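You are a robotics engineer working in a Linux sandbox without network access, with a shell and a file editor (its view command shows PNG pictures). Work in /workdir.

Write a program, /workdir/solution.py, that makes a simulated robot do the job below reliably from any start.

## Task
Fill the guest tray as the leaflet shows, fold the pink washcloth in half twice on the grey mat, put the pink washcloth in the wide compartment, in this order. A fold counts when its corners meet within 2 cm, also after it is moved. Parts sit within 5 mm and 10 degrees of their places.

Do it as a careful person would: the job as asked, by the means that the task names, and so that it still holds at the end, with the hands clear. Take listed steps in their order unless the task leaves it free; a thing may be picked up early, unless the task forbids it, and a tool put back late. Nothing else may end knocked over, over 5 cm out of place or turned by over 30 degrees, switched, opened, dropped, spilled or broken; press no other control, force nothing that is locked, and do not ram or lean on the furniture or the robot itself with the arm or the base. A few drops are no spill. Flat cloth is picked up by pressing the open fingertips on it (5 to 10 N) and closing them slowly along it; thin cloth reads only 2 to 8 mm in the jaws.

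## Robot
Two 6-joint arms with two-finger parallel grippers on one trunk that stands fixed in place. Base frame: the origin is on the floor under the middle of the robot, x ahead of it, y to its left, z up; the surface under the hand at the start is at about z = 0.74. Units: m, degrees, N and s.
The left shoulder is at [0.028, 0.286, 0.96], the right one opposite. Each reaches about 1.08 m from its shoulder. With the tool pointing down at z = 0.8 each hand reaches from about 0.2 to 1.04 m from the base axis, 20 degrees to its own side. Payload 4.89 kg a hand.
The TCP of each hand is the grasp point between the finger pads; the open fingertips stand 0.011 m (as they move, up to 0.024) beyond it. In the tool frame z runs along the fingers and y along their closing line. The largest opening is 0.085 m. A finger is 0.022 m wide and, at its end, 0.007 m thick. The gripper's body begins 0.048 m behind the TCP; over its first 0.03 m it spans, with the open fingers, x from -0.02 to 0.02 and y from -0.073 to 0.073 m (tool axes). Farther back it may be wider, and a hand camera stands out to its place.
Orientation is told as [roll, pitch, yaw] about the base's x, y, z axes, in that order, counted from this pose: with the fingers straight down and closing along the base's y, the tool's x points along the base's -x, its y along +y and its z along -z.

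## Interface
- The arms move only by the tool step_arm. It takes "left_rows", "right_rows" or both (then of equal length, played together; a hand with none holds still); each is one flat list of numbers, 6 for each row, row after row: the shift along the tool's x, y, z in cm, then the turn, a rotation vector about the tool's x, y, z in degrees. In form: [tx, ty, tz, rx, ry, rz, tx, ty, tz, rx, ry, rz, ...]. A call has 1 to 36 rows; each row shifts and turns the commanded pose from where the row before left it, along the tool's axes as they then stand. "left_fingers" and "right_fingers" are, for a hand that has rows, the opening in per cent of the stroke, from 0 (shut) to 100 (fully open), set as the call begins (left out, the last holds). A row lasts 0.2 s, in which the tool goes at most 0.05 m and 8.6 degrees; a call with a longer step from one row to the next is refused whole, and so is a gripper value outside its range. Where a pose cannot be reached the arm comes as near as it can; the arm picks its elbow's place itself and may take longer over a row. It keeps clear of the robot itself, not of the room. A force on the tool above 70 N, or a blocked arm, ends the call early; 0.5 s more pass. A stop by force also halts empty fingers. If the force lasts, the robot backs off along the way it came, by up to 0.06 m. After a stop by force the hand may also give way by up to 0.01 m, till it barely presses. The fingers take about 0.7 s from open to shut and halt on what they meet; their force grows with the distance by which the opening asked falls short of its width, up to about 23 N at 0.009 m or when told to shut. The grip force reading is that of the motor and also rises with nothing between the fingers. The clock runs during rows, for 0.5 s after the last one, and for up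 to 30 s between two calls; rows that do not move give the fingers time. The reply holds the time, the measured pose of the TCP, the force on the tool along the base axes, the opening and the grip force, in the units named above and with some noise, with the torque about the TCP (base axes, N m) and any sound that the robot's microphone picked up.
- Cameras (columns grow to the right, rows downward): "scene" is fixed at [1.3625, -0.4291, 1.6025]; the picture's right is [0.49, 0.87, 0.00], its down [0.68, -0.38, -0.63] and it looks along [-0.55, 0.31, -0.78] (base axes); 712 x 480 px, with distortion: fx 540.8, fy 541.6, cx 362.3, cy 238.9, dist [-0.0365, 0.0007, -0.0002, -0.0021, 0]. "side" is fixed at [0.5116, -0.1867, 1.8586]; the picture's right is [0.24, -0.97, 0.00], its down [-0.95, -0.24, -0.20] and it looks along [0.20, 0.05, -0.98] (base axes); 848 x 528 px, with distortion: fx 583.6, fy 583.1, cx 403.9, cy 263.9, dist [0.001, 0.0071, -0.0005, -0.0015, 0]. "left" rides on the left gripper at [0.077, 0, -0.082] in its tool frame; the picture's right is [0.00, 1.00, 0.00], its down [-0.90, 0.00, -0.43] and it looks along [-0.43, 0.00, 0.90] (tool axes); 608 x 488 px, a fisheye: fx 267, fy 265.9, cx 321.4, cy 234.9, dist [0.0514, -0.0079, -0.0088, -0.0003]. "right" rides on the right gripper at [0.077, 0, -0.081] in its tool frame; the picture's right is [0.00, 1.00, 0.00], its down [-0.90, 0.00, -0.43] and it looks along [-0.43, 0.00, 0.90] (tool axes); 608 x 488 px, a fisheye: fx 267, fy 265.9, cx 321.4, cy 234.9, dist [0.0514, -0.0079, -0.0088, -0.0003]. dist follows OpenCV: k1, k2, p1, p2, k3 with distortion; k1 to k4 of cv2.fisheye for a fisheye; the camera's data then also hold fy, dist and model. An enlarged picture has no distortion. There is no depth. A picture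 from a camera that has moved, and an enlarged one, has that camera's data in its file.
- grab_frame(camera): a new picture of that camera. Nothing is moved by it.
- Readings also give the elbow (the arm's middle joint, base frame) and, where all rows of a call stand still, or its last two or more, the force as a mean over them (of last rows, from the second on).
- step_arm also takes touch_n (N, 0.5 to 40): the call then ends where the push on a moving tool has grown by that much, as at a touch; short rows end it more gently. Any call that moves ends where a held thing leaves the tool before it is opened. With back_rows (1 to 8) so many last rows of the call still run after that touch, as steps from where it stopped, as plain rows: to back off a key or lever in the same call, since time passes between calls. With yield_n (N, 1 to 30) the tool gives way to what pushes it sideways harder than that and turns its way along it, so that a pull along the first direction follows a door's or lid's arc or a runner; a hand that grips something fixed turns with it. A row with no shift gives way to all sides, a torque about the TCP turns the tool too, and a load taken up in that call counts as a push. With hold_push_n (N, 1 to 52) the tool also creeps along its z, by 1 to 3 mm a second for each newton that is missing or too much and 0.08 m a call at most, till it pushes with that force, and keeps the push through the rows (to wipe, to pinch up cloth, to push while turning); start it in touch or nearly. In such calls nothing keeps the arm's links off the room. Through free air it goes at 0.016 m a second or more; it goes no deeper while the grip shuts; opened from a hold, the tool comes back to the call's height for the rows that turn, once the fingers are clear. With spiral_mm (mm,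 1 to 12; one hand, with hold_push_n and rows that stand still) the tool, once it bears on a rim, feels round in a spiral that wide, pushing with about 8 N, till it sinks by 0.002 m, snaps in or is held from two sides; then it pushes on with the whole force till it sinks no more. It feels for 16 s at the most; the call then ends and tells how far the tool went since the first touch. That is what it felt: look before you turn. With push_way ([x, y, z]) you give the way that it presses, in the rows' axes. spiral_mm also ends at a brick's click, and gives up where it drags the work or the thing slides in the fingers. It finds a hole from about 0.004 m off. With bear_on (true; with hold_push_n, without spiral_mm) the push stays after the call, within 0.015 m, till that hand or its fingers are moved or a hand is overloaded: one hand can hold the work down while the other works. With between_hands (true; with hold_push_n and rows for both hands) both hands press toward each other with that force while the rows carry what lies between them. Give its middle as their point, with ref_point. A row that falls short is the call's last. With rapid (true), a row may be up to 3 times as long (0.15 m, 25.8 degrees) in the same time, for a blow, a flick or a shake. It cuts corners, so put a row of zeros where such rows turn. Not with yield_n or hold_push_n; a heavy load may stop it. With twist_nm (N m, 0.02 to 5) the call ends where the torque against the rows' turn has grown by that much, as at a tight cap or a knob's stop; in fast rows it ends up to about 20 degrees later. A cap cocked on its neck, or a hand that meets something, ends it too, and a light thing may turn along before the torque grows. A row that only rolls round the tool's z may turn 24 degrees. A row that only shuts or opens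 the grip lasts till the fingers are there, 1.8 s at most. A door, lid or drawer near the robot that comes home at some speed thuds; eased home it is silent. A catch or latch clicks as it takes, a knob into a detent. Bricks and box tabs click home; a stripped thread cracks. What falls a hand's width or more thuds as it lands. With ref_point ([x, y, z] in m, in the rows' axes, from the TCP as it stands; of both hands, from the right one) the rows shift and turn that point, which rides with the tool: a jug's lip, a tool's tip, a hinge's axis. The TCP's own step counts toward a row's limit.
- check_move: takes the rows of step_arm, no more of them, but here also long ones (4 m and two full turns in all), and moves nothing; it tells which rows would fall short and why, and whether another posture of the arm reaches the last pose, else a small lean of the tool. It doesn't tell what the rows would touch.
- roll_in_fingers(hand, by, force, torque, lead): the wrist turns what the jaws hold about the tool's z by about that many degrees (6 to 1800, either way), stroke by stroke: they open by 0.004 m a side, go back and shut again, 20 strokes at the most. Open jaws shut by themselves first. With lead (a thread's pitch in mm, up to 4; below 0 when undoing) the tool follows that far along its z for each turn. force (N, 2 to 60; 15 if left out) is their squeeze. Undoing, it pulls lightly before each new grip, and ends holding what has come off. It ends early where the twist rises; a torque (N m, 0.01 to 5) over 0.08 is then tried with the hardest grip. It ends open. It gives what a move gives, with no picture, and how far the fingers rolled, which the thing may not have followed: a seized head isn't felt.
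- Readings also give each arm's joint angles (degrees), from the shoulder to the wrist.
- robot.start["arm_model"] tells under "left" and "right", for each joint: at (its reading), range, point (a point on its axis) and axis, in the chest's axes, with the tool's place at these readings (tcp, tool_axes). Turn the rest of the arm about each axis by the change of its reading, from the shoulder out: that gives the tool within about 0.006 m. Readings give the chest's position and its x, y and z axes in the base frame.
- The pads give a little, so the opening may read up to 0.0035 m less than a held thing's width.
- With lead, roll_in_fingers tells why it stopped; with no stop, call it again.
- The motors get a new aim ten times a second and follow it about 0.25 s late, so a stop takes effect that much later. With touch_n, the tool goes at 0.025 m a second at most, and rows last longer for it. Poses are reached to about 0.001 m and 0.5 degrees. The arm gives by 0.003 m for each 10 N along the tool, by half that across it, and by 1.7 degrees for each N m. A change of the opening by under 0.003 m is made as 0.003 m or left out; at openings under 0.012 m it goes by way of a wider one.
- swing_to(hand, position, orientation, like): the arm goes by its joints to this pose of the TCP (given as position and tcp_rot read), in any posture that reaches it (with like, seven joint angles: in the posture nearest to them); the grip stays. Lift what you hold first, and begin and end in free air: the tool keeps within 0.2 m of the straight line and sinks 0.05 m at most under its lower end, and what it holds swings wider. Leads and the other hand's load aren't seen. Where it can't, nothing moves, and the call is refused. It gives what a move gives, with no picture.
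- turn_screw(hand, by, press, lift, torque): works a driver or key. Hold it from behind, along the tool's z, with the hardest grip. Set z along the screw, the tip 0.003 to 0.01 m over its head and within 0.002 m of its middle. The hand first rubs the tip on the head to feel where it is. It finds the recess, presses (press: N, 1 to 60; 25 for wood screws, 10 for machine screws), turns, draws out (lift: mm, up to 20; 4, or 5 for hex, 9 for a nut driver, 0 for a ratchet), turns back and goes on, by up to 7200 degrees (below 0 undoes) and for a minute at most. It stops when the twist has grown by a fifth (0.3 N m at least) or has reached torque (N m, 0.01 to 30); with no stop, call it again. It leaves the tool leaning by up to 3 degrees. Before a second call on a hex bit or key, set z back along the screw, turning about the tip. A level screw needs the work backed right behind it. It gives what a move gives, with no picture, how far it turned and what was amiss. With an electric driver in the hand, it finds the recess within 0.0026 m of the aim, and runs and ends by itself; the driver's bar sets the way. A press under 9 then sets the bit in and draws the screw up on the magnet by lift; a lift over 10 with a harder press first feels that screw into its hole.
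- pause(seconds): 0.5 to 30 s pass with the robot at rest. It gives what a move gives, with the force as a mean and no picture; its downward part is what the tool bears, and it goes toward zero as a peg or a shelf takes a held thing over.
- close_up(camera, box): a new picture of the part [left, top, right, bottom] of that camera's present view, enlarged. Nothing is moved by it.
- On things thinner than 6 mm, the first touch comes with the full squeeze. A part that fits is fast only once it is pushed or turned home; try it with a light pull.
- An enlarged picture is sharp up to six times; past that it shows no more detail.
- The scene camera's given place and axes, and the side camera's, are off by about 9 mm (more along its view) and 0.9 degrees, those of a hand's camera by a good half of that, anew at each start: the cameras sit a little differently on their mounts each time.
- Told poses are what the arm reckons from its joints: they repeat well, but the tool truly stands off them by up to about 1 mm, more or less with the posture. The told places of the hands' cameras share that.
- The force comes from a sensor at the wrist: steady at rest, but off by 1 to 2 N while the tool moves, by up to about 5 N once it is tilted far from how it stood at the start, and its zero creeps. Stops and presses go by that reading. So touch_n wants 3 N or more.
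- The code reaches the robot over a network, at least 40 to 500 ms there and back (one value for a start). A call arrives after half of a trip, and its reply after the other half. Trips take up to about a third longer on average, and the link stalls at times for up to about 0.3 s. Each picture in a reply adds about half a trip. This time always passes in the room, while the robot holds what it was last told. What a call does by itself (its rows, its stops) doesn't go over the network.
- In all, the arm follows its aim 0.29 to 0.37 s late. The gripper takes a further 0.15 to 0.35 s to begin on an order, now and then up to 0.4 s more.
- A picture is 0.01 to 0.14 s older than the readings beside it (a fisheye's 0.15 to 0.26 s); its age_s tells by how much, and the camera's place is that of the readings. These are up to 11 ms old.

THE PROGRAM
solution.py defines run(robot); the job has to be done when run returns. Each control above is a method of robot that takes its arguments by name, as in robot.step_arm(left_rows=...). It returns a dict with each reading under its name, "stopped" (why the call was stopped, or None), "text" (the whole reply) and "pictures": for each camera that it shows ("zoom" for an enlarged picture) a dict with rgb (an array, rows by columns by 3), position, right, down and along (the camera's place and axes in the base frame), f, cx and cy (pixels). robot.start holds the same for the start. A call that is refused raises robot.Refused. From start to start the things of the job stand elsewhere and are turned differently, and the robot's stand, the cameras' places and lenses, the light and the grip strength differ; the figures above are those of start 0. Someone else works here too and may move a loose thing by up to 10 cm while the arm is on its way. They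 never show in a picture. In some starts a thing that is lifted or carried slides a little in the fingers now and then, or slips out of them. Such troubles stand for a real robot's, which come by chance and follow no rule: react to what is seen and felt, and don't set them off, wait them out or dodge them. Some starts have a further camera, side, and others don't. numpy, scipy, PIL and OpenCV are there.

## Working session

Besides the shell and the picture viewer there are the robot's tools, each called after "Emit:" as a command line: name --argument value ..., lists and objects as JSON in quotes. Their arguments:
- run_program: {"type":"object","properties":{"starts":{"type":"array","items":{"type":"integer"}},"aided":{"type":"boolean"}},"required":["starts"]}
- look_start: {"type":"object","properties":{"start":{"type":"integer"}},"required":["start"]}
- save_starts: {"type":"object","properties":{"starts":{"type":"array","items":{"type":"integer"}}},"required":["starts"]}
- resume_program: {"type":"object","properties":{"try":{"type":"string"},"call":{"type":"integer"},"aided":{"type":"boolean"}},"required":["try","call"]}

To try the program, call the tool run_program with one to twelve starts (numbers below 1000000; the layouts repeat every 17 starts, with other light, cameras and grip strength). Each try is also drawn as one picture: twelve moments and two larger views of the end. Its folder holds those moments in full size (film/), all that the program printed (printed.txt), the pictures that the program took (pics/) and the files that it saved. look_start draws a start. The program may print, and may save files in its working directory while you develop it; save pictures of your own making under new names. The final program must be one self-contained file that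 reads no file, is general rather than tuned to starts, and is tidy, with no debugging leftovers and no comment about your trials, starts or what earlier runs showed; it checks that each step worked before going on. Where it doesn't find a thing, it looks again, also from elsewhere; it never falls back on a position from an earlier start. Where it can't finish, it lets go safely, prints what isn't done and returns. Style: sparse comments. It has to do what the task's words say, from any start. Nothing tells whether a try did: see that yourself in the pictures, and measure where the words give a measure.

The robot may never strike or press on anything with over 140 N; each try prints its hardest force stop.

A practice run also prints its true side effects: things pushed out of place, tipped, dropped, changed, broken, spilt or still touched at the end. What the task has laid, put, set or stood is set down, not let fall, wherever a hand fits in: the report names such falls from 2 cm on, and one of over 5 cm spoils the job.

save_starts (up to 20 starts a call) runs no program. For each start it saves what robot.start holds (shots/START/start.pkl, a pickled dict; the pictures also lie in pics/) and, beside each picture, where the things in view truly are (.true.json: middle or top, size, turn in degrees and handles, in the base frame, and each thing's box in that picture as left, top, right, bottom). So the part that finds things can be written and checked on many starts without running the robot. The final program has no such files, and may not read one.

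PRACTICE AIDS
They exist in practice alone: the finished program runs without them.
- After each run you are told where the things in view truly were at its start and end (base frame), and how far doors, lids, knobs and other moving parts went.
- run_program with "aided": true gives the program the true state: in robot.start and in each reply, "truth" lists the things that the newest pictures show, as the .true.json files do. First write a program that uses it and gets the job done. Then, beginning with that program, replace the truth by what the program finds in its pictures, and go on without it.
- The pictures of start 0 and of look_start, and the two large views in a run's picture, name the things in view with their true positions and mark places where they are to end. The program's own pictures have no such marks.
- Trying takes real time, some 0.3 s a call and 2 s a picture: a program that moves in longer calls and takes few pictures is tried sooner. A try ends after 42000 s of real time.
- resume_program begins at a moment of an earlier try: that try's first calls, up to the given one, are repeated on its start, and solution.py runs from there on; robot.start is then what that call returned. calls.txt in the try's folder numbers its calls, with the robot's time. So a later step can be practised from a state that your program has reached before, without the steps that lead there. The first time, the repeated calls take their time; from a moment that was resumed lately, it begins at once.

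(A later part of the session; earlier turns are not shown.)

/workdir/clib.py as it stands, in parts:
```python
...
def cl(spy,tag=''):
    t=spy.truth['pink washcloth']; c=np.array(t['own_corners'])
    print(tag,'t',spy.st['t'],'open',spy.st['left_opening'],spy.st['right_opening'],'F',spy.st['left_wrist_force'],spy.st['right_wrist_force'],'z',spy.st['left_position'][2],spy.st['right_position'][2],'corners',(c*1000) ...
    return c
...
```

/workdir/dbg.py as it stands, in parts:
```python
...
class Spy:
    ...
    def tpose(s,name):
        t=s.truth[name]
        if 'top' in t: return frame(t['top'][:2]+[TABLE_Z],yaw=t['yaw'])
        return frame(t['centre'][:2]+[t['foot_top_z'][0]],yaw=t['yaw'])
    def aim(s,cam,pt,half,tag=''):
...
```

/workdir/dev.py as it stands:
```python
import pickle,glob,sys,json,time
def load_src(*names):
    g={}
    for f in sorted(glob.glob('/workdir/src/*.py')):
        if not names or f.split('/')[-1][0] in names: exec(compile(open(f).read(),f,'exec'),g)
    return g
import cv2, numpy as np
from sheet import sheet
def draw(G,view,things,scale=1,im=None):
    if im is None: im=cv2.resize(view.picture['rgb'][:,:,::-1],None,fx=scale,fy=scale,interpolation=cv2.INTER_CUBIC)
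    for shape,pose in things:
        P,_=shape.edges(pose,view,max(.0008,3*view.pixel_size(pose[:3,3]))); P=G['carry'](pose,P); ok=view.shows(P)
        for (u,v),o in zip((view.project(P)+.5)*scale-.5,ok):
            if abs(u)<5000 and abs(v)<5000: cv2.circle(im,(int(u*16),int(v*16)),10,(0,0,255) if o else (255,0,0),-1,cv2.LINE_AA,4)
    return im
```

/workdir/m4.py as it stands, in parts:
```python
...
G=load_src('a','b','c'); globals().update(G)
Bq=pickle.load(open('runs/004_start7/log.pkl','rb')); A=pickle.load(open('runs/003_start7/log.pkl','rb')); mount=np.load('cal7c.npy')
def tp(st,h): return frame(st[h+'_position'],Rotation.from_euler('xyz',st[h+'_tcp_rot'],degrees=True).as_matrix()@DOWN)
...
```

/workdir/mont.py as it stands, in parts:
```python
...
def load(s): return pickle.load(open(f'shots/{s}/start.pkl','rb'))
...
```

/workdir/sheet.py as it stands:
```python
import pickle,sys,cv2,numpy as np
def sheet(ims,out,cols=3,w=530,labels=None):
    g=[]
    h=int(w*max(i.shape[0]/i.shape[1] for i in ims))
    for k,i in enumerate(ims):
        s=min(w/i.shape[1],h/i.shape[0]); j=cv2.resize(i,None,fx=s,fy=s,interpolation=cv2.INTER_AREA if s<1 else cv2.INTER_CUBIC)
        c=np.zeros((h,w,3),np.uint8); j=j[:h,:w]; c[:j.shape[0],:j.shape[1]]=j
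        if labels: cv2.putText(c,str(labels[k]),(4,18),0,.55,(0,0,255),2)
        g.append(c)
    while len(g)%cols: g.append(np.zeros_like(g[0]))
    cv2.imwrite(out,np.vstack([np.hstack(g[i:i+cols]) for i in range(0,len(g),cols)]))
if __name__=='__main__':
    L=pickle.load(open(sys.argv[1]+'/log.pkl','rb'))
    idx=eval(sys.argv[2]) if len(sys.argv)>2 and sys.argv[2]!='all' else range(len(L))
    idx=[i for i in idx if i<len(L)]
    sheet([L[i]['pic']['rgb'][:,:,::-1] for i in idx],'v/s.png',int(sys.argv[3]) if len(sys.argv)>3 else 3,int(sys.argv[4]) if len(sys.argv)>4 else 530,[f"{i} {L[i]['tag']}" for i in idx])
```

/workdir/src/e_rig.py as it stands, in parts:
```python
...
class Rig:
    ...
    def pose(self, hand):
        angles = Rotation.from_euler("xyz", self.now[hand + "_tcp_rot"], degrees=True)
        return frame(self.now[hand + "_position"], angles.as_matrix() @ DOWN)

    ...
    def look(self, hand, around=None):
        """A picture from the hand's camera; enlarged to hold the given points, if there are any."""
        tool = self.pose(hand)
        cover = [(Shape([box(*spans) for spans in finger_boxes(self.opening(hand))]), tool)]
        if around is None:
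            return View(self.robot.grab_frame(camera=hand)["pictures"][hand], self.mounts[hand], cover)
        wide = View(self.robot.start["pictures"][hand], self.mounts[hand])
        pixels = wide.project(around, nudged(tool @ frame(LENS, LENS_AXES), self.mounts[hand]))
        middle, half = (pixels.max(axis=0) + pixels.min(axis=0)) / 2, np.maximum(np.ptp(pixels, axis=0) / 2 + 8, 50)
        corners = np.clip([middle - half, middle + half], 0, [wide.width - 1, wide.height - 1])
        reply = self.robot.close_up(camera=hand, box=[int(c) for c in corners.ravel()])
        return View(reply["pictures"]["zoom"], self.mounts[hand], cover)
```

Emit:
run_program --starts '[17,18,19,20,21,22,23,26,27,29,30,31]' --aided true

```text
start 17: the program ran to its end; ended at 17 s after 12 calls; force stops 0; side effects: none; picture: runs/015_start17/film.png
truly, at the start (base frame, m): guest tray middle [0.858, -0.238, 0.754], turned -85.0 degrees; travel shampoo bottle middle [0.651, -0.009, 0.781], turned -52.0 degrees; travel conditioner bottle middle [0.677, 0.077, 0.781], turned -32.0 degrees; travel lotion bottle middle [0.656, 0.23, 0.781], turned 52.0 degrees; nail brush middle [0.667, -0.343, 0.754], turned 1.0 degrees; lip balm middle [0.647, 0.177, 0.768], turned 144.0 degrees; rinsing cup middle [0.676, -0.083, 0.778], turned -66.0 degrees; soap dish middle [0.657, -0.162, 0.751], turned -89.0 degrees; guest soap middle [0.679, -0.251, 0.751], turned -96.0 degrees; cup lid middle [0.762, -0.518, 0.753], turned -50.0 degrees; pink washcloth middle [0.881, 0.135, 0.746], its own corners [[0.737, 0.261, 0.746], [0.753, 0.001, 0.746], [1.015, 0.013, 0.746], [1.0, 0.273, 0.746]], 100% lying open; grey mat top [0.885, 0.145, 0.743], turned -90.0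 degrees; wide compartment top [0.852, -0.162, 0.746], turned -85.0 degrees
truly, at the end (base frame, m): guest tray middle [0.858, -0.238, 0.754], turned -85.0 degrees; travel shampoo bottle middle [0.651, -0.009, 0.781], turned -52.0 degrees; travel conditioner bottle middle [0.677, 0.077, 0.781], turned -32.0 degrees; travel lotion bottle middle [0.656, 0.23, 0.781], turned 52.0 degrees; nail brush middle [0.667, -0.343, 0.754], turned 1.0 degrees; lip balm middle [0.647, 0.177, 0.768], turned 144.0 degrees; rinsing cup middle [0.676, -0.083, 0.778], turned -66.0 degrees; soap dish middle [0.657, -0.162, 0.751], turned -89.0 degrees; guest soap middle [0.679, -0.251, 0.751], turned -96.0 degrees; cup lid middle [0.762, -0.518, 0.753], turned -50.0 degrees; pink washcloth middle [0.881, 0.135, 0.746], its own corners [[0.737, 0.261, 0.746], [0.753, 0.001, 0.746], [1.015, 0.013, 0.746], [1.0, 0.273, 0.746]], 100% lying open; grey mat top [0.885, 0.145, 0.743], turned -90.0 degrees; wide compartment top [0.852, -0.162, 0.746], turned -85.0 degrees; leaflet middle [1.159, -0.202, 0.873], turned -89.0 degrees
real 54 s, calls 12

start 18: the program ran to its end; ended at 18 s after 12 calls; force stops 0; side effects: none; picture: runs/015_start18/film.png
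truly, at the start (base frame, m): guest tray middle [0.908, -0.192, 0.754], turned -92.0 degrees; travel shampoo bottle middle [0.661, 0.272, 0.781], turned -86.0 degrees; travel conditioner bottle middle [0.644, 0.076, 0.781], turned 113.0 degrees; travel lotion bottle middle [0.686, 0.171, 0.781], turned -52.0 degrees; nail brush middle [0.707, -0.242, 0.754], turned -16.0 degrees; lip balm middle [0.663, 0.226, 0.768], turned -136.0 degrees; rinsing cup middle [0.658, -0.021, 0.778], turned 76.0 degrees; soap dish middle [0.722, -0.116, 0.751], turned -113.0 degrees; guest soap middle [0.727, -0.327, 0.751], turned 83.0 degrees; cup lid middle [0.776, -0.47, 0.753], turned -48.0 degrees; pink washcloth middle [0.891, 0.183, 0.746], its own corners [[0.756, 0.316, 0.746], [0.756, 0.057, 0.746], [1.019, 0.054, 0.746], [1.018, 0.314, 0.746]], 100% lying open; grey mat top [0.885, 0.195, 0.743], turned -90.0 degrees; wide compartment top [0.911, -0.116, 0.746], turned -92.0 degrees
truly, at the end (base frame, m): guest tray middle [0.908, -0.192, 0.754], turned -92.0 degrees; travel shampoo bottle middle [0.661, 0.272, 0.781], turned -86.0 degrees; travel conditioner bottle middle [0.644, 0.076, 0.781], turned 113.0 degrees; travel lotion bottle middle [0.686, 0.171, 0.781], turned -52.0 degrees; nail brush middle [0.707, -0.242, 0.754], turned -16.0 degrees; lip balm middle [0.663, 0.226, 0.768], turned -136.0 degrees; rinsing cup middle [0.658, -0.021, 0.778], turned 76.0 degrees; soap dish middle [0.722, -0.116, 0.751], turned -113.0 degrees; guest soap middle [0.727, -0.327, 0.751], turned 83.0 degrees; cup lid middle [0.776, -0.47, 0.753], turned -48.0 degrees; pink washcloth middle [0.891, 0.183, 0.746], its own corners [[0.756, 0.316, 0.746], [0.756, 0.057, 0.746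], [1.019, 0.054, 0.746], [1.018, 0.314, 0.746]], 100% lying open; grey mat top [0.885, 0.195, 0.743], turned -90.0 degrees; wide compartment top [0.911, -0.116, 0.746], turned -92.0 degrees; leaflet middle [1.146, -0.136, 0.873], turned -90.0 degrees
real 57 s, calls 12

start 19: the program ran to its end; ended at 20 s after 12 calls; force stops 0; side effects: none; picture: runs/015_start19/film.png
truly, at the start (base frame, m): guest tray middle [0.912, -0.295, 0.754], turned -91.0 degrees; travel shampoo bottle middle [0.699, 0.065, 0.781], turned 146.0 degrees; travel conditioner bottle middle [0.733, -0.054, 0.781], turned -156.0 degrees; travel lotion bottle middle [0.725, 0.156, 0.781], turned -86.0 degrees; nail brush middle [0.744, -0.363, 0.754], turned 8.0 degrees; lip balm middle [0.713, 0.219, 0.768], turned 100.0 degrees; rinsing cup middle [0.743, -0.118, 0.778], turned -89.0 degrees; soap dish middle [0.708, -0.212, 0.751], turned -17.0 degrees; guest soap middle [0.733, -0.295, 0.751], turned -93.0 degrees; cup lid middle [0.743, -0.487, 0.753], turned 163.0 degrees; pink washcloth middle [0.943, 0.105, 0.746], its own corners [[0.803, 0.234, 0.746], [0.811, -0.025, 0.746], [1.074, -0.02, 0.746], [1.065, 0.24, 0.746]], 100% lying open; grey mat top [0.935, 0.095, 0.743], turned -90.0 degrees; wide compartment top [0.913, -0.219, 0.746], turned -91.0 degrees
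truly, at the end (base frame, m): guest tray middle [0.912, -0.295, 0.754], turned -91.0 degrees; travel shampoo bottle middle [0.699, 0.065, 0.781], turned 146.0 degrees; travel conditioner bottle middle [0.733, -0.054, 0.781], turned -156.0 degrees; travel lotion bottle middle [0.725, 0.156, 0.781], turned -86.0 degrees; nail brush middle [0.744, -0.363, 0.754], turned 8.0 degrees; lip balm middle [0.713, 0.219, 0.768], turned 100.0 degrees; rinsing cup middle [0.743, -0.118, 0.778], turned -89.0 degrees; soap dish middle [0.708, -0.212, 0.751], turned -17.0 degrees; guest soap middle [0.733, -0.295, 0.751], turned -93.0 degrees; cup lid middle [0.743, -0.487, 0.753], turned 163.0 degrees; pink washcloth middle [0.943, 0.105, 0.746], its own corners [[0.803, 0.234, 0.746], [0.811, -0.025, 0.746], [1.074, -0.02, 0.746], [1.065, 0.24, 0.746]], 100% lying open; grey mat top [0.935, 0.095, 0.743], turned -90.0 degrees; wide compartment top [0.913, -0.219, 0.746], turned -91.0 degrees; leaflet middle [1.219, -0.253, 0.873], turned -94.0 degrees
real 58 s, calls 12

start 20: the program ran to its end; ended at 19 s after 12 calls; force stops 0; side effects: none; picture: runs/015_start20/film.png
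truly, at the start (base frame, m): guest tray middle [0.887, -0.214, 0.754], turned -85.0 degrees; travel shampoo bottle middle [0.684, 0.388, 0.781], turned -66.0 degrees; travel conditioner bottle middle [0.645, 0.064, 0.781], turned 146.0 degrees; travel lotion bottle middle [0.67, 0.205, 0.781], turned 159.0 degrees; nail brush middle [0.677, -0.27, 0.754], turned -8.0 degrees; lip balm middle [0.736, -0.003, 0.768], turned -51.0 degrees; rinsing cup middle [0.655, -0.021, 0.778], turned 2.0 degrees; soap dish middle [0.704, -0.108, 0.751], turned 167.0 degrees; guest soap middle [0.671, -0.199, 0.751], turned -67.0 degrees; cup lid middle [0.682, -0.395, 0.753], turned 88.0 degrees; pink washcloth middle [0.887, 0.194, 0.746], its own corners [[0.746, 0.323, 0.746], [0.756, 0.063, 0.746], [1.019, 0.069, 0.746], [1.009, 0.329, 0.746]], 100% lying open; grey mat top [0.885, 0.195, 0.743], turned -90.0 degrees; wide compartment top [0.88, -0.139, 0.746], turned -85.0 degrees
truly, at the end (base frame, m): guest tray middle [0.887, -0.214, 0.754], turned -85.0 degrees; travel shampoo bottle middle [0.684, 0.388, 0.781], turned -66.0 degrees; travel conditioner bottle middle [0.645, 0.064, 0.781], turned 146.0 degrees; travel lotion bottle middle [0.67, 0.205, 0.781], turned 159.0 degrees; nail brush middle [0.677, -0.27, 0.754], turned -8.0 degrees; lip balm middle [0.736, -0.003, 0.768], turned -51.0 degrees; rinsing cup middle [0.655, -0.021, 0.778], turned 2.0 degrees; soap dish middle [0.704, -0.108, 0.751], turned 167.0 degrees; guest soap middle [0.671, -0.199, 0.751], turned -67.0 degrees; cup lid middle [0.682, -0.395, 0.753], turned 88.0 degrees; pink washcloth middle [0.887, 0.194, 0.746], its own corners [[0.746, 0.323, 0.746], [0.756, 0.063, 0.746], [1.019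, 0.069, 0.746], [1.009, 0.329, 0.746]], 100% lying open; grey mat top [0.885, 0.195, 0.743], turned -90.0 degrees; wide compartment top [0.88, -0.139, 0.746], turned -85.0 degrees; leaflet middle [1.17, -0.11, 0.873], turned -90.0 degrees
real 56 s, calls 12

start 21: the program ran to its end; ended at 18 s after 12 calls; force stops 0; side effects: none; picture: runs/015_start21/film.png
truly, at the start (base frame, m): guest tray middle [0.892, -0.193, 0.754], turned -84.0 degrees; travel shampoo bottle middle [0.683, 0.064, 0.781], turned 1.0 degrees; travel conditioner bottle middle [0.68, 0.149, 0.781], turned 140.0 degrees; travel lotion bottle middle [0.668, 0.269, 0.781], turned -164.0 degrees; nail brush middle [0.699, -0.29, 0.754], turned -118.0 degrees; lip balm middle [0.637, 0.079, 0.768], turned -68.0 degrees; rinsing cup middle [0.659, -0.028, 0.778], turned -34.0 degrees; soap dish middle [0.672, -0.115, 0.751], turned -90.0 degrees; guest soap middle [0.668, -0.187, 0.751], turned 108.0 degrees; cup lid middle [0.723, -0.455, 0.753], turned 52.0 degrees; pink washcloth middle [0.887, 0.194, 0.746], its own corners [[0.746, 0.323, 0.746], [0.756, 0.063, 0.746], [1.019, 0.069, 0.746], [1.009, 0.329, 0.746]], 100% lying open; grey mat top [0.885, 0.195, 0.743], turned -90.0 degrees; wide compartment top [0.885, -0.117, 0.746], turned -84.0 degrees
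truly, at the end (base frame, m): guest tray middle [0.892, -0.193, 0.754], turned -84.0 degrees; travel shampoo bottle middle [0.683, 0.064, 0.781], turned 1.0 degrees; travel conditioner bottle middle [0.68, 0.149, 0.781], turned 140.0 degrees; travel lotion bottle middle [0.668, 0.269, 0.781], turned -164.0 degrees; nail brush middle [0.699, -0.29, 0.754], turned -118.0 degrees; lip balm middle [0.637, 0.079, 0.768], turned -68.0 degrees; rinsing cup middle [0.659, -0.028, 0.778], turned -34.0 degrees; soap dish middle [0.672, -0.115, 0.751], turned -90.0 degrees; guest soap middle [0.668, -0.187, 0.751], turned 108.0 degrees; cup lid middle [0.723, -0.455, 0.753], turned 52.0 degrees; pink washcloth middle [0.887, 0.194, 0.746], its own corners [[0.746, 0.323, 0.746], [0.756, 0.063, 0.746], [1.019, 0.069, 0.746], [1.009, 0.329, 0.746]], 100% lying open; grey mat top [0.885, 0.195, 0.743], turned -90.0 degrees; wide compartment top [0.885, -0.117, 0.746], turned -84.0 degrees; leaflet middle [1.163, -0.118, 0.873], turned -85.0 degrees
real 52 s, calls 12

start 22: the program ran to its end; ended at 21 s after 12 calls; force stops 0; side effects: none; picture: runs/015_start22/film.png
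truly, at the start (base frame, m): guest tray middle [0.899, -0.142, 0.754], turned -95.0 degrees; travel shampoo bottle middle [0.62, 0.081, 0.781], turned 170.0 degrees; travel conditioner bottle middle [0.685, 0.252, 0.781], turned -160.0 degrees; travel lotion bottle middle [0.665, 0.334, 0.781], turned -143.0 degrees; nail brush middle [0.709, -0.239, 0.754], turned 166.0 degrees; lip balm middle [0.691, 0.161, 0.768], turned -87.0 degrees; rinsing cup middle [0.72, 0.041, 0.778], turned 69.0 degrees; soap dish middle [0.675, -0.063, 0.751], turned -66.0 degrees; guest soap middle [0.698, -0.149, 0.751], turned -107.0 degrees; cup lid middle [0.646, -0.421, 0.753], turned -72.0 degrees; pink washcloth middle [0.896, 0.231, 0.746], its own corners [[0.754, 0.359, 0.746], [0.766, 0.099, 0.746], [1.028, 0.107, 0.746], [1.017, 0.367, 0.746]], 100% lying open; grey mat top [0.885, 0.245, 0.743], turned -90.0 degrees; wide compartment top [0.905, -0.067, 0.746], turned -95.0 degrees
truly, at the end (base frame, m): guest tray middle [0.899, -0.142, 0.754], turned -95.0 degrees; travel shampoo bottle middle [0.62, 0.081, 0.781], turned 170.0 degrees; travel conditioner bottle middle [0.685, 0.252, 0.781], turned -160.0 degrees; travel lotion bottle middle [0.665, 0.334, 0.781], turned -143.0 degrees; nail brush middle [0.709, -0.239, 0.754], turned 166.0 degrees; lip balm middle [0.691, 0.161, 0.768], turned -87.0 degrees; rinsing cup middle [0.72, 0.041, 0.778], turned 69.0 degrees; soap dish middle [0.675, -0.063, 0.751], turned -66.0 degrees; guest soap middle [0.698, -0.149, 0.751], turned -107.0 degrees; cup lid middle [0.646, -0.421, 0.753], turned -72.0 degrees; pink washcloth middle [0.896, 0.231, 0.746], its own corners [[0.754, 0.359, 0.746], [0.766, 0.099, 0.746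], [1.028, 0.107, 0.746], [1.017, 0.367, 0.746]], 100% lying open; grey mat top [0.885, 0.245, 0.743], turned -90.0 degrees; wide compartment top [0.905, -0.067, 0.746], turned -95.0 degrees; leaflet middle [1.148, -0.13, 0.873], turned -89.0 degrees
real 61 s, calls 12

start 23: the program ran to its end; ended at 18 s after 12 calls; force stops 0; side effects: none; picture: runs/015_start23/film.png
truly, at the start (base frame, m): guest tray middle [0.903, -0.168, 0.754], turned -89.0 degrees; travel shampoo bottle middle [0.635, 0.109, 0.781], turned 11.0 degrees; travel conditioner bottle middle [0.649, 0.305, 0.781], turned 51.0 degrees; travel lotion bottle middle [0.628, 0.188, 0.781], turned 84.0 degrees; nail brush middle [0.734, -0.388, 0.754], turned 104.0 degrees; lip balm middle [0.699, 0.299, 0.768], turned 80.0 degrees; rinsing cup middle [0.616, -0.003, 0.778], turned -45.0 degrees; soap dish middle [0.73, -0.058, 0.751], turned -68.0 degrees; guest soap middle [0.651, -0.206, 0.751], turned -17.0 degrees; cup lid middle [0.742, -0.25, 0.753], turned 84.0 degrees; pink washcloth middle [0.887, 0.194, 0.746], its own corners [[0.746, 0.323, 0.746], [0.756, 0.063, 0.746], [1.019, 0.069, 0.746], [1.009, 0.329, 0.746]], 100% lying open; grey mat top [0.885, 0.195, 0.743], turned -90.0 degrees; wide compartment top [0.902, -0.092, 0.746], turned -89.0 degrees
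truly, at the end (base frame, m): guest tray middle [0.903, -0.168, 0.754], turned -89.0 degrees; travel shampoo bottle middle [0.635, 0.109, 0.781], turned 11.0 degrees; travel conditioner bottle middle [0.649, 0.305, 0.781], turned 51.0 degrees; travel lotion bottle middle [0.628, 0.188, 0.781], turned 84.0 degrees; nail brush middle [0.734, -0.388, 0.754], turned 104.0 degrees; lip balm middle [0.699, 0.299, 0.768], turned 80.0 degrees; rinsing cup middle [0.616, -0.003, 0.778], turned -45.0 degrees; soap dish middle [0.73, -0.058, 0.751], turned -68.0 degrees; guest soap middle [0.651, -0.206, 0.751], turned -17.0 degrees; cup lid middle [0.742, -0.25, 0.753], turned 84.0 degrees; pink washcloth middle [0.887, 0.194, 0.746], its own corners [[0.746, 0.323, 0.746], [0.756, 0.063, 0.746], [1.019, 0.069, 0.746], [1.009, 0.329, 0.746]], 100% lying open; grey mat top [0.885, 0.195, 0.743], turned -90.0 degrees; wide compartment top [0.902, -0.092, 0.746], turned -89.0 degrees; leaflet middle [1.146, -0.162, 0.873], turned -93.0 degrees
real 57 s, calls 12

start 26: the program ran to its end; ended at 18 s after 12 calls; force stops 0; side effects: none; picture: runs/015_start26/film.png
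truly, at the start (base frame, m): guest tray middle [0.901, -0.317, 0.754], turned -81.0 degrees; travel shampoo bottle middle [0.706, 0.145, 0.781], turned 2.0 degrees; travel conditioner bottle middle [0.683, 0.015, 0.781], turned -149.0 degrees; travel lotion bottle middle [0.698, -0.064, 0.781], turned 4.0 degrees; nail brush middle [0.693, -0.391, 0.754], turned 30.0 degrees; lip balm middle [0.629, -0.082, 0.768], turned 171.0 degrees; rinsing cup middle [0.679, -0.141, 0.778], turned -3.0 degrees; soap dish middle [0.713, -0.217, 0.751], turned -89.0 degrees; guest soap middle [0.651, -0.296, 0.751], turned -118.0 degrees; cup lid middle [0.669, -0.493, 0.753], turned 24.0 degrees; pink washcloth middle [0.887, 0.094, 0.746], its own corners [[0.746, 0.223, 0.746], [0.756, -0.037, 0.746], [1.019, -0.031, 0.746], [1.009, 0.229, 0.746]], 100% lying open; grey mat top [0.885, 0.095, 0.743], turned -90.0 degrees; wide compartment top [0.89, -0.242, 0.746], turned -81.0 degrees
truly, at the end (base frame, m): guest tray middle [0.901, -0.317, 0.754], turned -81.0 degrees; travel shampoo bottle middle [0.706, 0.145, 0.781], turned 2.0 degrees; travel conditioner bottle middle [0.683, 0.015, 0.781], turned -149.0 degrees; travel lotion bottle middle [0.698, -0.064, 0.781], turned 4.0 degrees; nail brush middle [0.693, -0.391, 0.754], turned 30.0 degrees; lip balm middle [0.629, -0.082, 0.768], turned 171.0 degrees; rinsing cup middle [0.679, -0.141, 0.778], turned -3.0 degrees; soap dish middle [0.713, -0.217, 0.751], turned -89.0 degrees; guest soap middle [0.651, -0.296, 0.751], turned -118.0 degrees; cup lid middle [0.669, -0.493, 0.753], turned 24.0 degrees; pink washcloth middle [0.887, 0.094, 0.746], its own corners [[0.746, 0.223, 0.746], [0.756, -0.037, 0.746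], [1.019, -0.031, 0.746], [1.009, 0.229, 0.746]], 100% lying open; grey mat top [0.885, 0.095, 0.743], turned -90.0 degrees; wide compartment top [0.89, -0.242, 0.746], turned -81.0 degrees; leaflet middle [1.169, -0.211, 0.873], turned -95.0 degrees
real 53 s, calls 12

start 27: the program ran to its end; ended at 22 s after 12 calls; force stops 0; side effects: none; picture: runs/015_start27/film.png
truly, at the start (base frame, m): guest tray middle [0.843, -0.342, 0.754], turned 88.0 degrees; travel shampoo bottle middle [0.65, 0.13, 0.781], turned 52.0 degrees; travel conditioner bottle middle [0.863, -0.012, 0.781], turned -127.0 degrees; travel lotion bottle middle [0.81, -0.08, 0.781], turned 118.0 degrees; nail brush middle [0.689, -0.009, 0.754], turned 6.0 degrees; lip balm middle [0.678, 0.304, 0.768], turned -77.0 degrees; rinsing cup middle [0.939, -0.09, 0.778], turned 139.0 degrees; soap dish middle [0.675, -0.087, 0.751], turned 15.0 degrees; guest soap middle [0.678, -0.205, 0.751], turned -70.0 degrees; cup lid middle [0.673, -0.333, 0.753], turned -33.0 degrees; pink washcloth middle [0.894, 0.201, 0.746], its own corners [[0.749, 0.325, 0.746], [0.767, 0.066, 0.746], [1.029, 0.081, 0.746], [1.011, 0.34, 0.746]], 100% lying open; grey mat top [0.885, 0.195, 0.743], turned -90.0 degrees; wide compartment top [0.841, -0.418, 0.746], turned 88.0 degrees
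truly, at the end (base frame, m): guest tray middle [0.843, -0.342, 0.754], turned 88.0 degrees; travel shampoo bottle middle [0.65, 0.13, 0.781], turned 52.0 degrees; travel conditioner bottle middle [0.863, -0.012, 0.781], turned -127.0 degrees; travel lotion bottle middle [0.81, -0.08, 0.781], turned 118.0 degrees; nail brush middle [0.689, -0.009, 0.754], turned 6.0 degrees; lip balm middle [0.678, 0.304, 0.768], turned -77.0 degrees; rinsing cup middle [0.939, -0.09, 0.778], turned 139.0 degrees; soap dish middle [0.675, -0.087, 0.751], turned 15.0 degrees; guest soap middle [0.678, -0.205, 0.751], turned -70.0 degrees; cup lid middle [0.673, -0.333, 0.753], turned -33.0 degrees; pink washcloth middle [0.894, 0.201, 0.746], its own corners [[0.749, 0.325, 0.746], [0.767, 0.066, 0.746], [1.029, 0.081, 0.746], [1.011, 0.34, 0.746]], 100% lying open; grey mat top [0.885, 0.195, 0.743], turned -90.0 degrees; wide compartment top [0.841, -0.418, 0.746], turned 88.0 degrees; leaflet middle [1.11, -0.213, 0.873], turned -90.0 degrees
real 64 s, calls 12

start 29: the program ran to its end; ended at 21 s after 12 calls; force stops 0; side effects: none; picture: runs/015_start29/film.png
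truly, at the start (base frame, m): guest tray middle [0.904, -0.24, 0.754], turned 87.0 degrees; travel shampoo bottle middle [0.729, 0.015, 0.781], turned 75.0 degrees; travel conditioner bottle middle [0.713, 0.155, 0.781], turned -139.0 degrees; travel lotion bottle middle [0.691, 0.259, 0.781], turned 101.0 degrees; nail brush middle [0.739, -0.349, 0.754], turned -94.0 degrees; lip balm middle [0.747, 0.061, 0.768], turned 113.0 degrees; rinsing cup middle [0.713, -0.072, 0.778], turned -101.0 degrees; soap dish middle [0.712, -0.166, 0.751], turned -95.0 degrees; guest soap middle [0.709, -0.245, 0.751], turned -101.0 degrees; cup lid middle [0.821, -0.528, 0.753], turned -152.0 degrees; pink washcloth middle [0.937, 0.144, 0.746], its own corners [[0.796, 0.273, 0.746], [0.806, 0.013, 0.746], [1.069, 0.019, 0.746], [1.059, 0.279, 0.746]], 100% lying open; grey mat top [0.935, 0.145, 0.743], turned -90.0 degrees; wide compartment top [0.9, -0.315, 0.746], turned 87.0 degrees
truly, at the end (base frame, m): guest tray middle [0.904, -0.24, 0.754], turned 87.0 degrees; travel shampoo bottle middle [0.729, 0.015, 0.781], turned 75.0 degrees; travel conditioner bottle middle [0.713, 0.155, 0.781], turned -139.0 degrees; travel lotion bottle middle [0.691, 0.259, 0.781], turned 101.0 degrees; nail brush middle [0.739, -0.349, 0.754], turned -94.0 degrees; lip balm middle [0.747, 0.061, 0.768], turned 113.0 degrees; rinsing cup middle [0.713, -0.072, 0.778], turned -101.0 degrees; soap dish middle [0.712, -0.166, 0.751], turned -95.0 degrees; guest soap middle [0.709, -0.245, 0.751], turned -101.0 degrees; cup lid middle [0.821, -0.528, 0.753], turned -152.0 degrees; pink washcloth middle [0.937, 0.144, 0.746], its own corners [[0.796, 0.273, 0.746], [0.806, 0.013,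 0.746], [1.069, 0.019, 0.746], [1.059, 0.279, 0.746]], 100% lying open; grey mat top [0.935, 0.145, 0.743], turned -90.0 degrees; wide compartment top [0.9, -0.315, 0.746], turned 87.0 degrees; leaflet middle [1.185, -0.246, 0.873], turned -84.0 degrees
real 61 s, calls 12

start 30: the program ran to its end; ended at 19 s after 12 calls; force stops 0; side effects: none; picture: runs/015_start30/film.png
truly, at the start (base frame, m): guest tray middle [0.879, -0.186, 0.754], turned 86.0 degrees; travel shampoo bottle middle [0.655, 0.028, 0.781], turned -21.0 degrees; travel conditioner bottle middle [0.677, 0.214, 0.781], turned 115.0 degrees; travel lotion bottle middle [0.685, 0.121, 0.781], turned -25.0 degrees; nail brush middle [0.688, -0.291, 0.754], turned -2.0 degrees; lip balm middle [0.601, 0.148, 0.768], turned -22.0 degrees; rinsing cup middle [0.686, 0.33, 0.778], turned 170.0 degrees; soap dish middle [0.692, -0.073, 0.751], turned 90.0 degrees; guest soap middle [0.657, -0.192, 0.751], turned -116.0 degrees; cup lid middle [0.701, -0.394, 0.753], turned 170.0 degrees; pink washcloth middle [0.887, 0.194, 0.746], its own corners [[0.746, 0.323, 0.746], [0.756, 0.063, 0.746], [1.019, 0.069, 0.746], [1.009, 0.329, 0.746]], 100% lying open; grey mat top [0.885, 0.195, 0.743], turned -90.0 degrees; wide compartment top [0.874, -0.262, 0.746], turned 86.0 degrees
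truly, at the end (base frame, m): guest tray middle [0.879, -0.186, 0.754], turned 86.0 degrees; travel shampoo bottle middle [0.655, 0.028, 0.781], turned -21.0 degrees; travel conditioner bottle middle [0.677, 0.214, 0.781], turned 115.0 degrees; travel lotion bottle middle [0.685, 0.121, 0.781], turned -25.0 degrees; nail brush middle [0.688, -0.291, 0.754], turned -2.0 degrees; lip balm middle [0.601, 0.148, 0.768], turned -22.0 degrees; rinsing cup middle [0.686, 0.33, 0.778], turned 170.0 degrees; soap dish middle [0.692, -0.073, 0.751], turned 90.0 degrees; guest soap middle [0.657, -0.192, 0.751], turned -116.0 degrees; cup lid middle [0.701, -0.394, 0.753], turned 170.0 degrees; pink washcloth middle [0.887, 0.194, 0.746], its own corners [[0.746, 0.323, 0.746], [0.756, 0.063, 0.746], [1.019, 0.069, 0.746], [1.009, 0.329, 0.746]], 100% lying open; grey mat top [0.885, 0.195, 0.743], turned -90.0 degrees; wide compartment top [0.874, -0.262, 0.746], turned 86.0 degrees; leaflet middle [1.159, -0.183, 0.873], turned -83.0 degrees
real 55 s, calls 12

start 31: the program ran to its end; ended at 18 s after 12 calls; force stops 0; side effects: none; picture: runs/015_start31/film.png
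truly, at the start (base frame, m): guest tray middle [0.883, -0.198, 0.754], turned -85.0 degrees; travel shampoo bottle middle [0.625, 0.207, 0.781], turned -14.0 degrees; travel conditioner bottle middle [0.815, 0.039, 0.781], turned 41.0 degrees; travel lotion bottle middle [0.638, 0.427, 0.781], turned 180.0 degrees; nail brush middle [0.682, -0.226, 0.754], turned -130.0 degrees; lip balm middle [0.69, 0.267, 0.768], turned 26.0 degrees; rinsing cup middle [0.7, 0.03, 0.778], turned -173.0 degrees; soap dish middle [0.665, -0.045, 0.751], turned -87.0 degrees; guest soap middle [0.695, -0.136, 0.751], turned 71.0 degrees; cup lid middle [0.701, -0.394, 0.753], turned 31.0 degrees; pink washcloth middle [0.899, 0.26, 0.746], its own corners [[0.757, 0.387, 0.746], [0.769, 0.128, 0.746], [1.032, 0.137, 0.746], [1.019, 0.396, 0.746]], 100% lying open; grey mat top [0.885, 0.245, 0.743], turned -90.0 degrees; wide compartment top [0.877, -0.123, 0.746], turned -85.0 degrees
truly, at the end (base frame, m): guest tray middle [0.883, -0.198, 0.754], turned -85.0 degrees; travel shampoo bottle middle [0.625, 0.207, 0.781], turned -14.0 degrees; travel conditioner bottle middle [0.815, 0.039, 0.781], turned 41.0 degrees; travel lotion bottle middle [0.638, 0.427, 0.781], turned 180.0 degrees; nail brush middle [0.682, -0.226, 0.754], turned -130.0 degrees; lip balm middle [0.69, 0.267, 0.768], turned 26.0 degrees; rinsing cup middle [0.7, 0.03, 0.778], turned -173.0 degrees; soap dish middle [0.665, -0.045, 0.751], turned -87.0 degrees; guest soap middle [0.695, -0.136, 0.751], turned 71.0 degrees; cup lid middle [0.701, -0.394, 0.753], turned 31.0 degrees; pink washcloth middle [0.899, 0.26, 0.746], its own corners [[0.757, 0.387, 0.746], [0.769, 0.128, 0.746], [1.032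, 0.137, 0.746], [1.019, 0.396, 0.746]], 100% lying open; grey mat top [0.885, 0.245, 0.743], turned -90.0 degrees; wide compartment top [0.877, -0.123, 0.746], turned -85.0 degrees; leaflet middle [1.163, -0.099, 0.873], turned -95.0 degrees
real 55 s, calls 12
```

```bash
cd /workdir
cat > data.py <<'E'
from dev import *
import glob
def datasets(G):
    out={}
    for d in sorted(glob.glob('runs/015_*'))+['runs/005_start11','runs/005_start15']:
        L=pickle.load(open(d+'/log.pkl','rb')); s=int(d.split('start')[1])
        T=L[0].get('all')
        if T is None:
            T={}
            for l in L:
                for t in l['truth'] or []: T[t['name'].replace('travel ','')]=t
            L=L[:4]+[l for l in L[4:] if l['cam']=='right' and 'dist' not in l['pic']]
        out[s]=(L,T)
    return out
def tpose(G,t):
    if 'top' in t: return G['frame'](t['top'][:2]+[.74],yaw=t['yaw'])
    return G['frame'](t['centre'][:2]+[t['foot_top_z'][0]],yaw=t['yaw'])
def views(G,L,mounts):
    V=[]
    for l in L:
        h=l['cam']; st=l['st']
        tool=G['frame'](st[h+'_position'],G['Rotation'].from_euler('xyz',st[h+'_tcp_rot'],degrees=True).as_matrix()@G['DOWN'])
        cover=[(G['Shape']([G['box'](*s) for s in G['finger_boxes'](st[h+'_opening'])]),tool)]
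        V.append(G['View'](l['pic'],mounts[h],cover))
    return V
E
cat > t1.py <<'E'
from data import *
G=load_src('a','b','c'); globals().update(G)
D=datasets(G)
ims=[];lab=[]
for s,(L,T) in D.items():
    V=views(G,L,{'left':np.zeros(6),'right':np.zeros(6)})
    ims.append(L[2]['pic']['rgb'][:330,:,::-1]); lab.append(s)
    print(s,len(L),[l['pic'].get('age_s') for l in L])
sheet(ims,'v/s.png',4,440,lab)
E
python3 t1.py
```

```text
17 7 [0.21, 0.195, 0.225, 0.2, 0.23, 0.222, 0.227]
18 7 [0.179, 0.22, 0.207, 0.218, 0.191, 0.196, 0.177]
19 7 [0.21, 0.196, 0.22, 0.183, 0.222, 0.22, 0.208]
20 7 [0.223, 0.207, 0.246, 0.22, 0.234, 0.224, 0.217]
21 7 [0.247, 0.201, 0.25, 0.228, 0.24, 0.252, 0.231]
22 7 [0.251, 0.221, 0.25, 0.234, 0.252, 0.228, 0.237]
23 7 [0.221, 0.193, 0.212, 0.208, 0.234, 0.209, 0.23]
26 7 [0.221, 0.244, 0.24, 0.239, 0.238, 0.244, 0.217]
27 7 [0.169, 0.254, 0.187, 0.237, 0.186, 0.197, 0.195]
29 7 [0.178, 0.175, 0.181, 0.165, 0.192, 0.167, 0.188]
30 7 [0.195, 0.256, 0.194, 0.255, 0.206, 0.205, 0.216]
31 7 [0.2, 0.225, 0.186, 0.233, 0.2, 0.181, 0.196]
11 7 [0.178, 0.232, 0.171, 0.235, 0.19, 0.2, 0.178]
15 7 [0.231, 0.191, 0.249, 0.198, 0.262, 0.252, 0.239]
```

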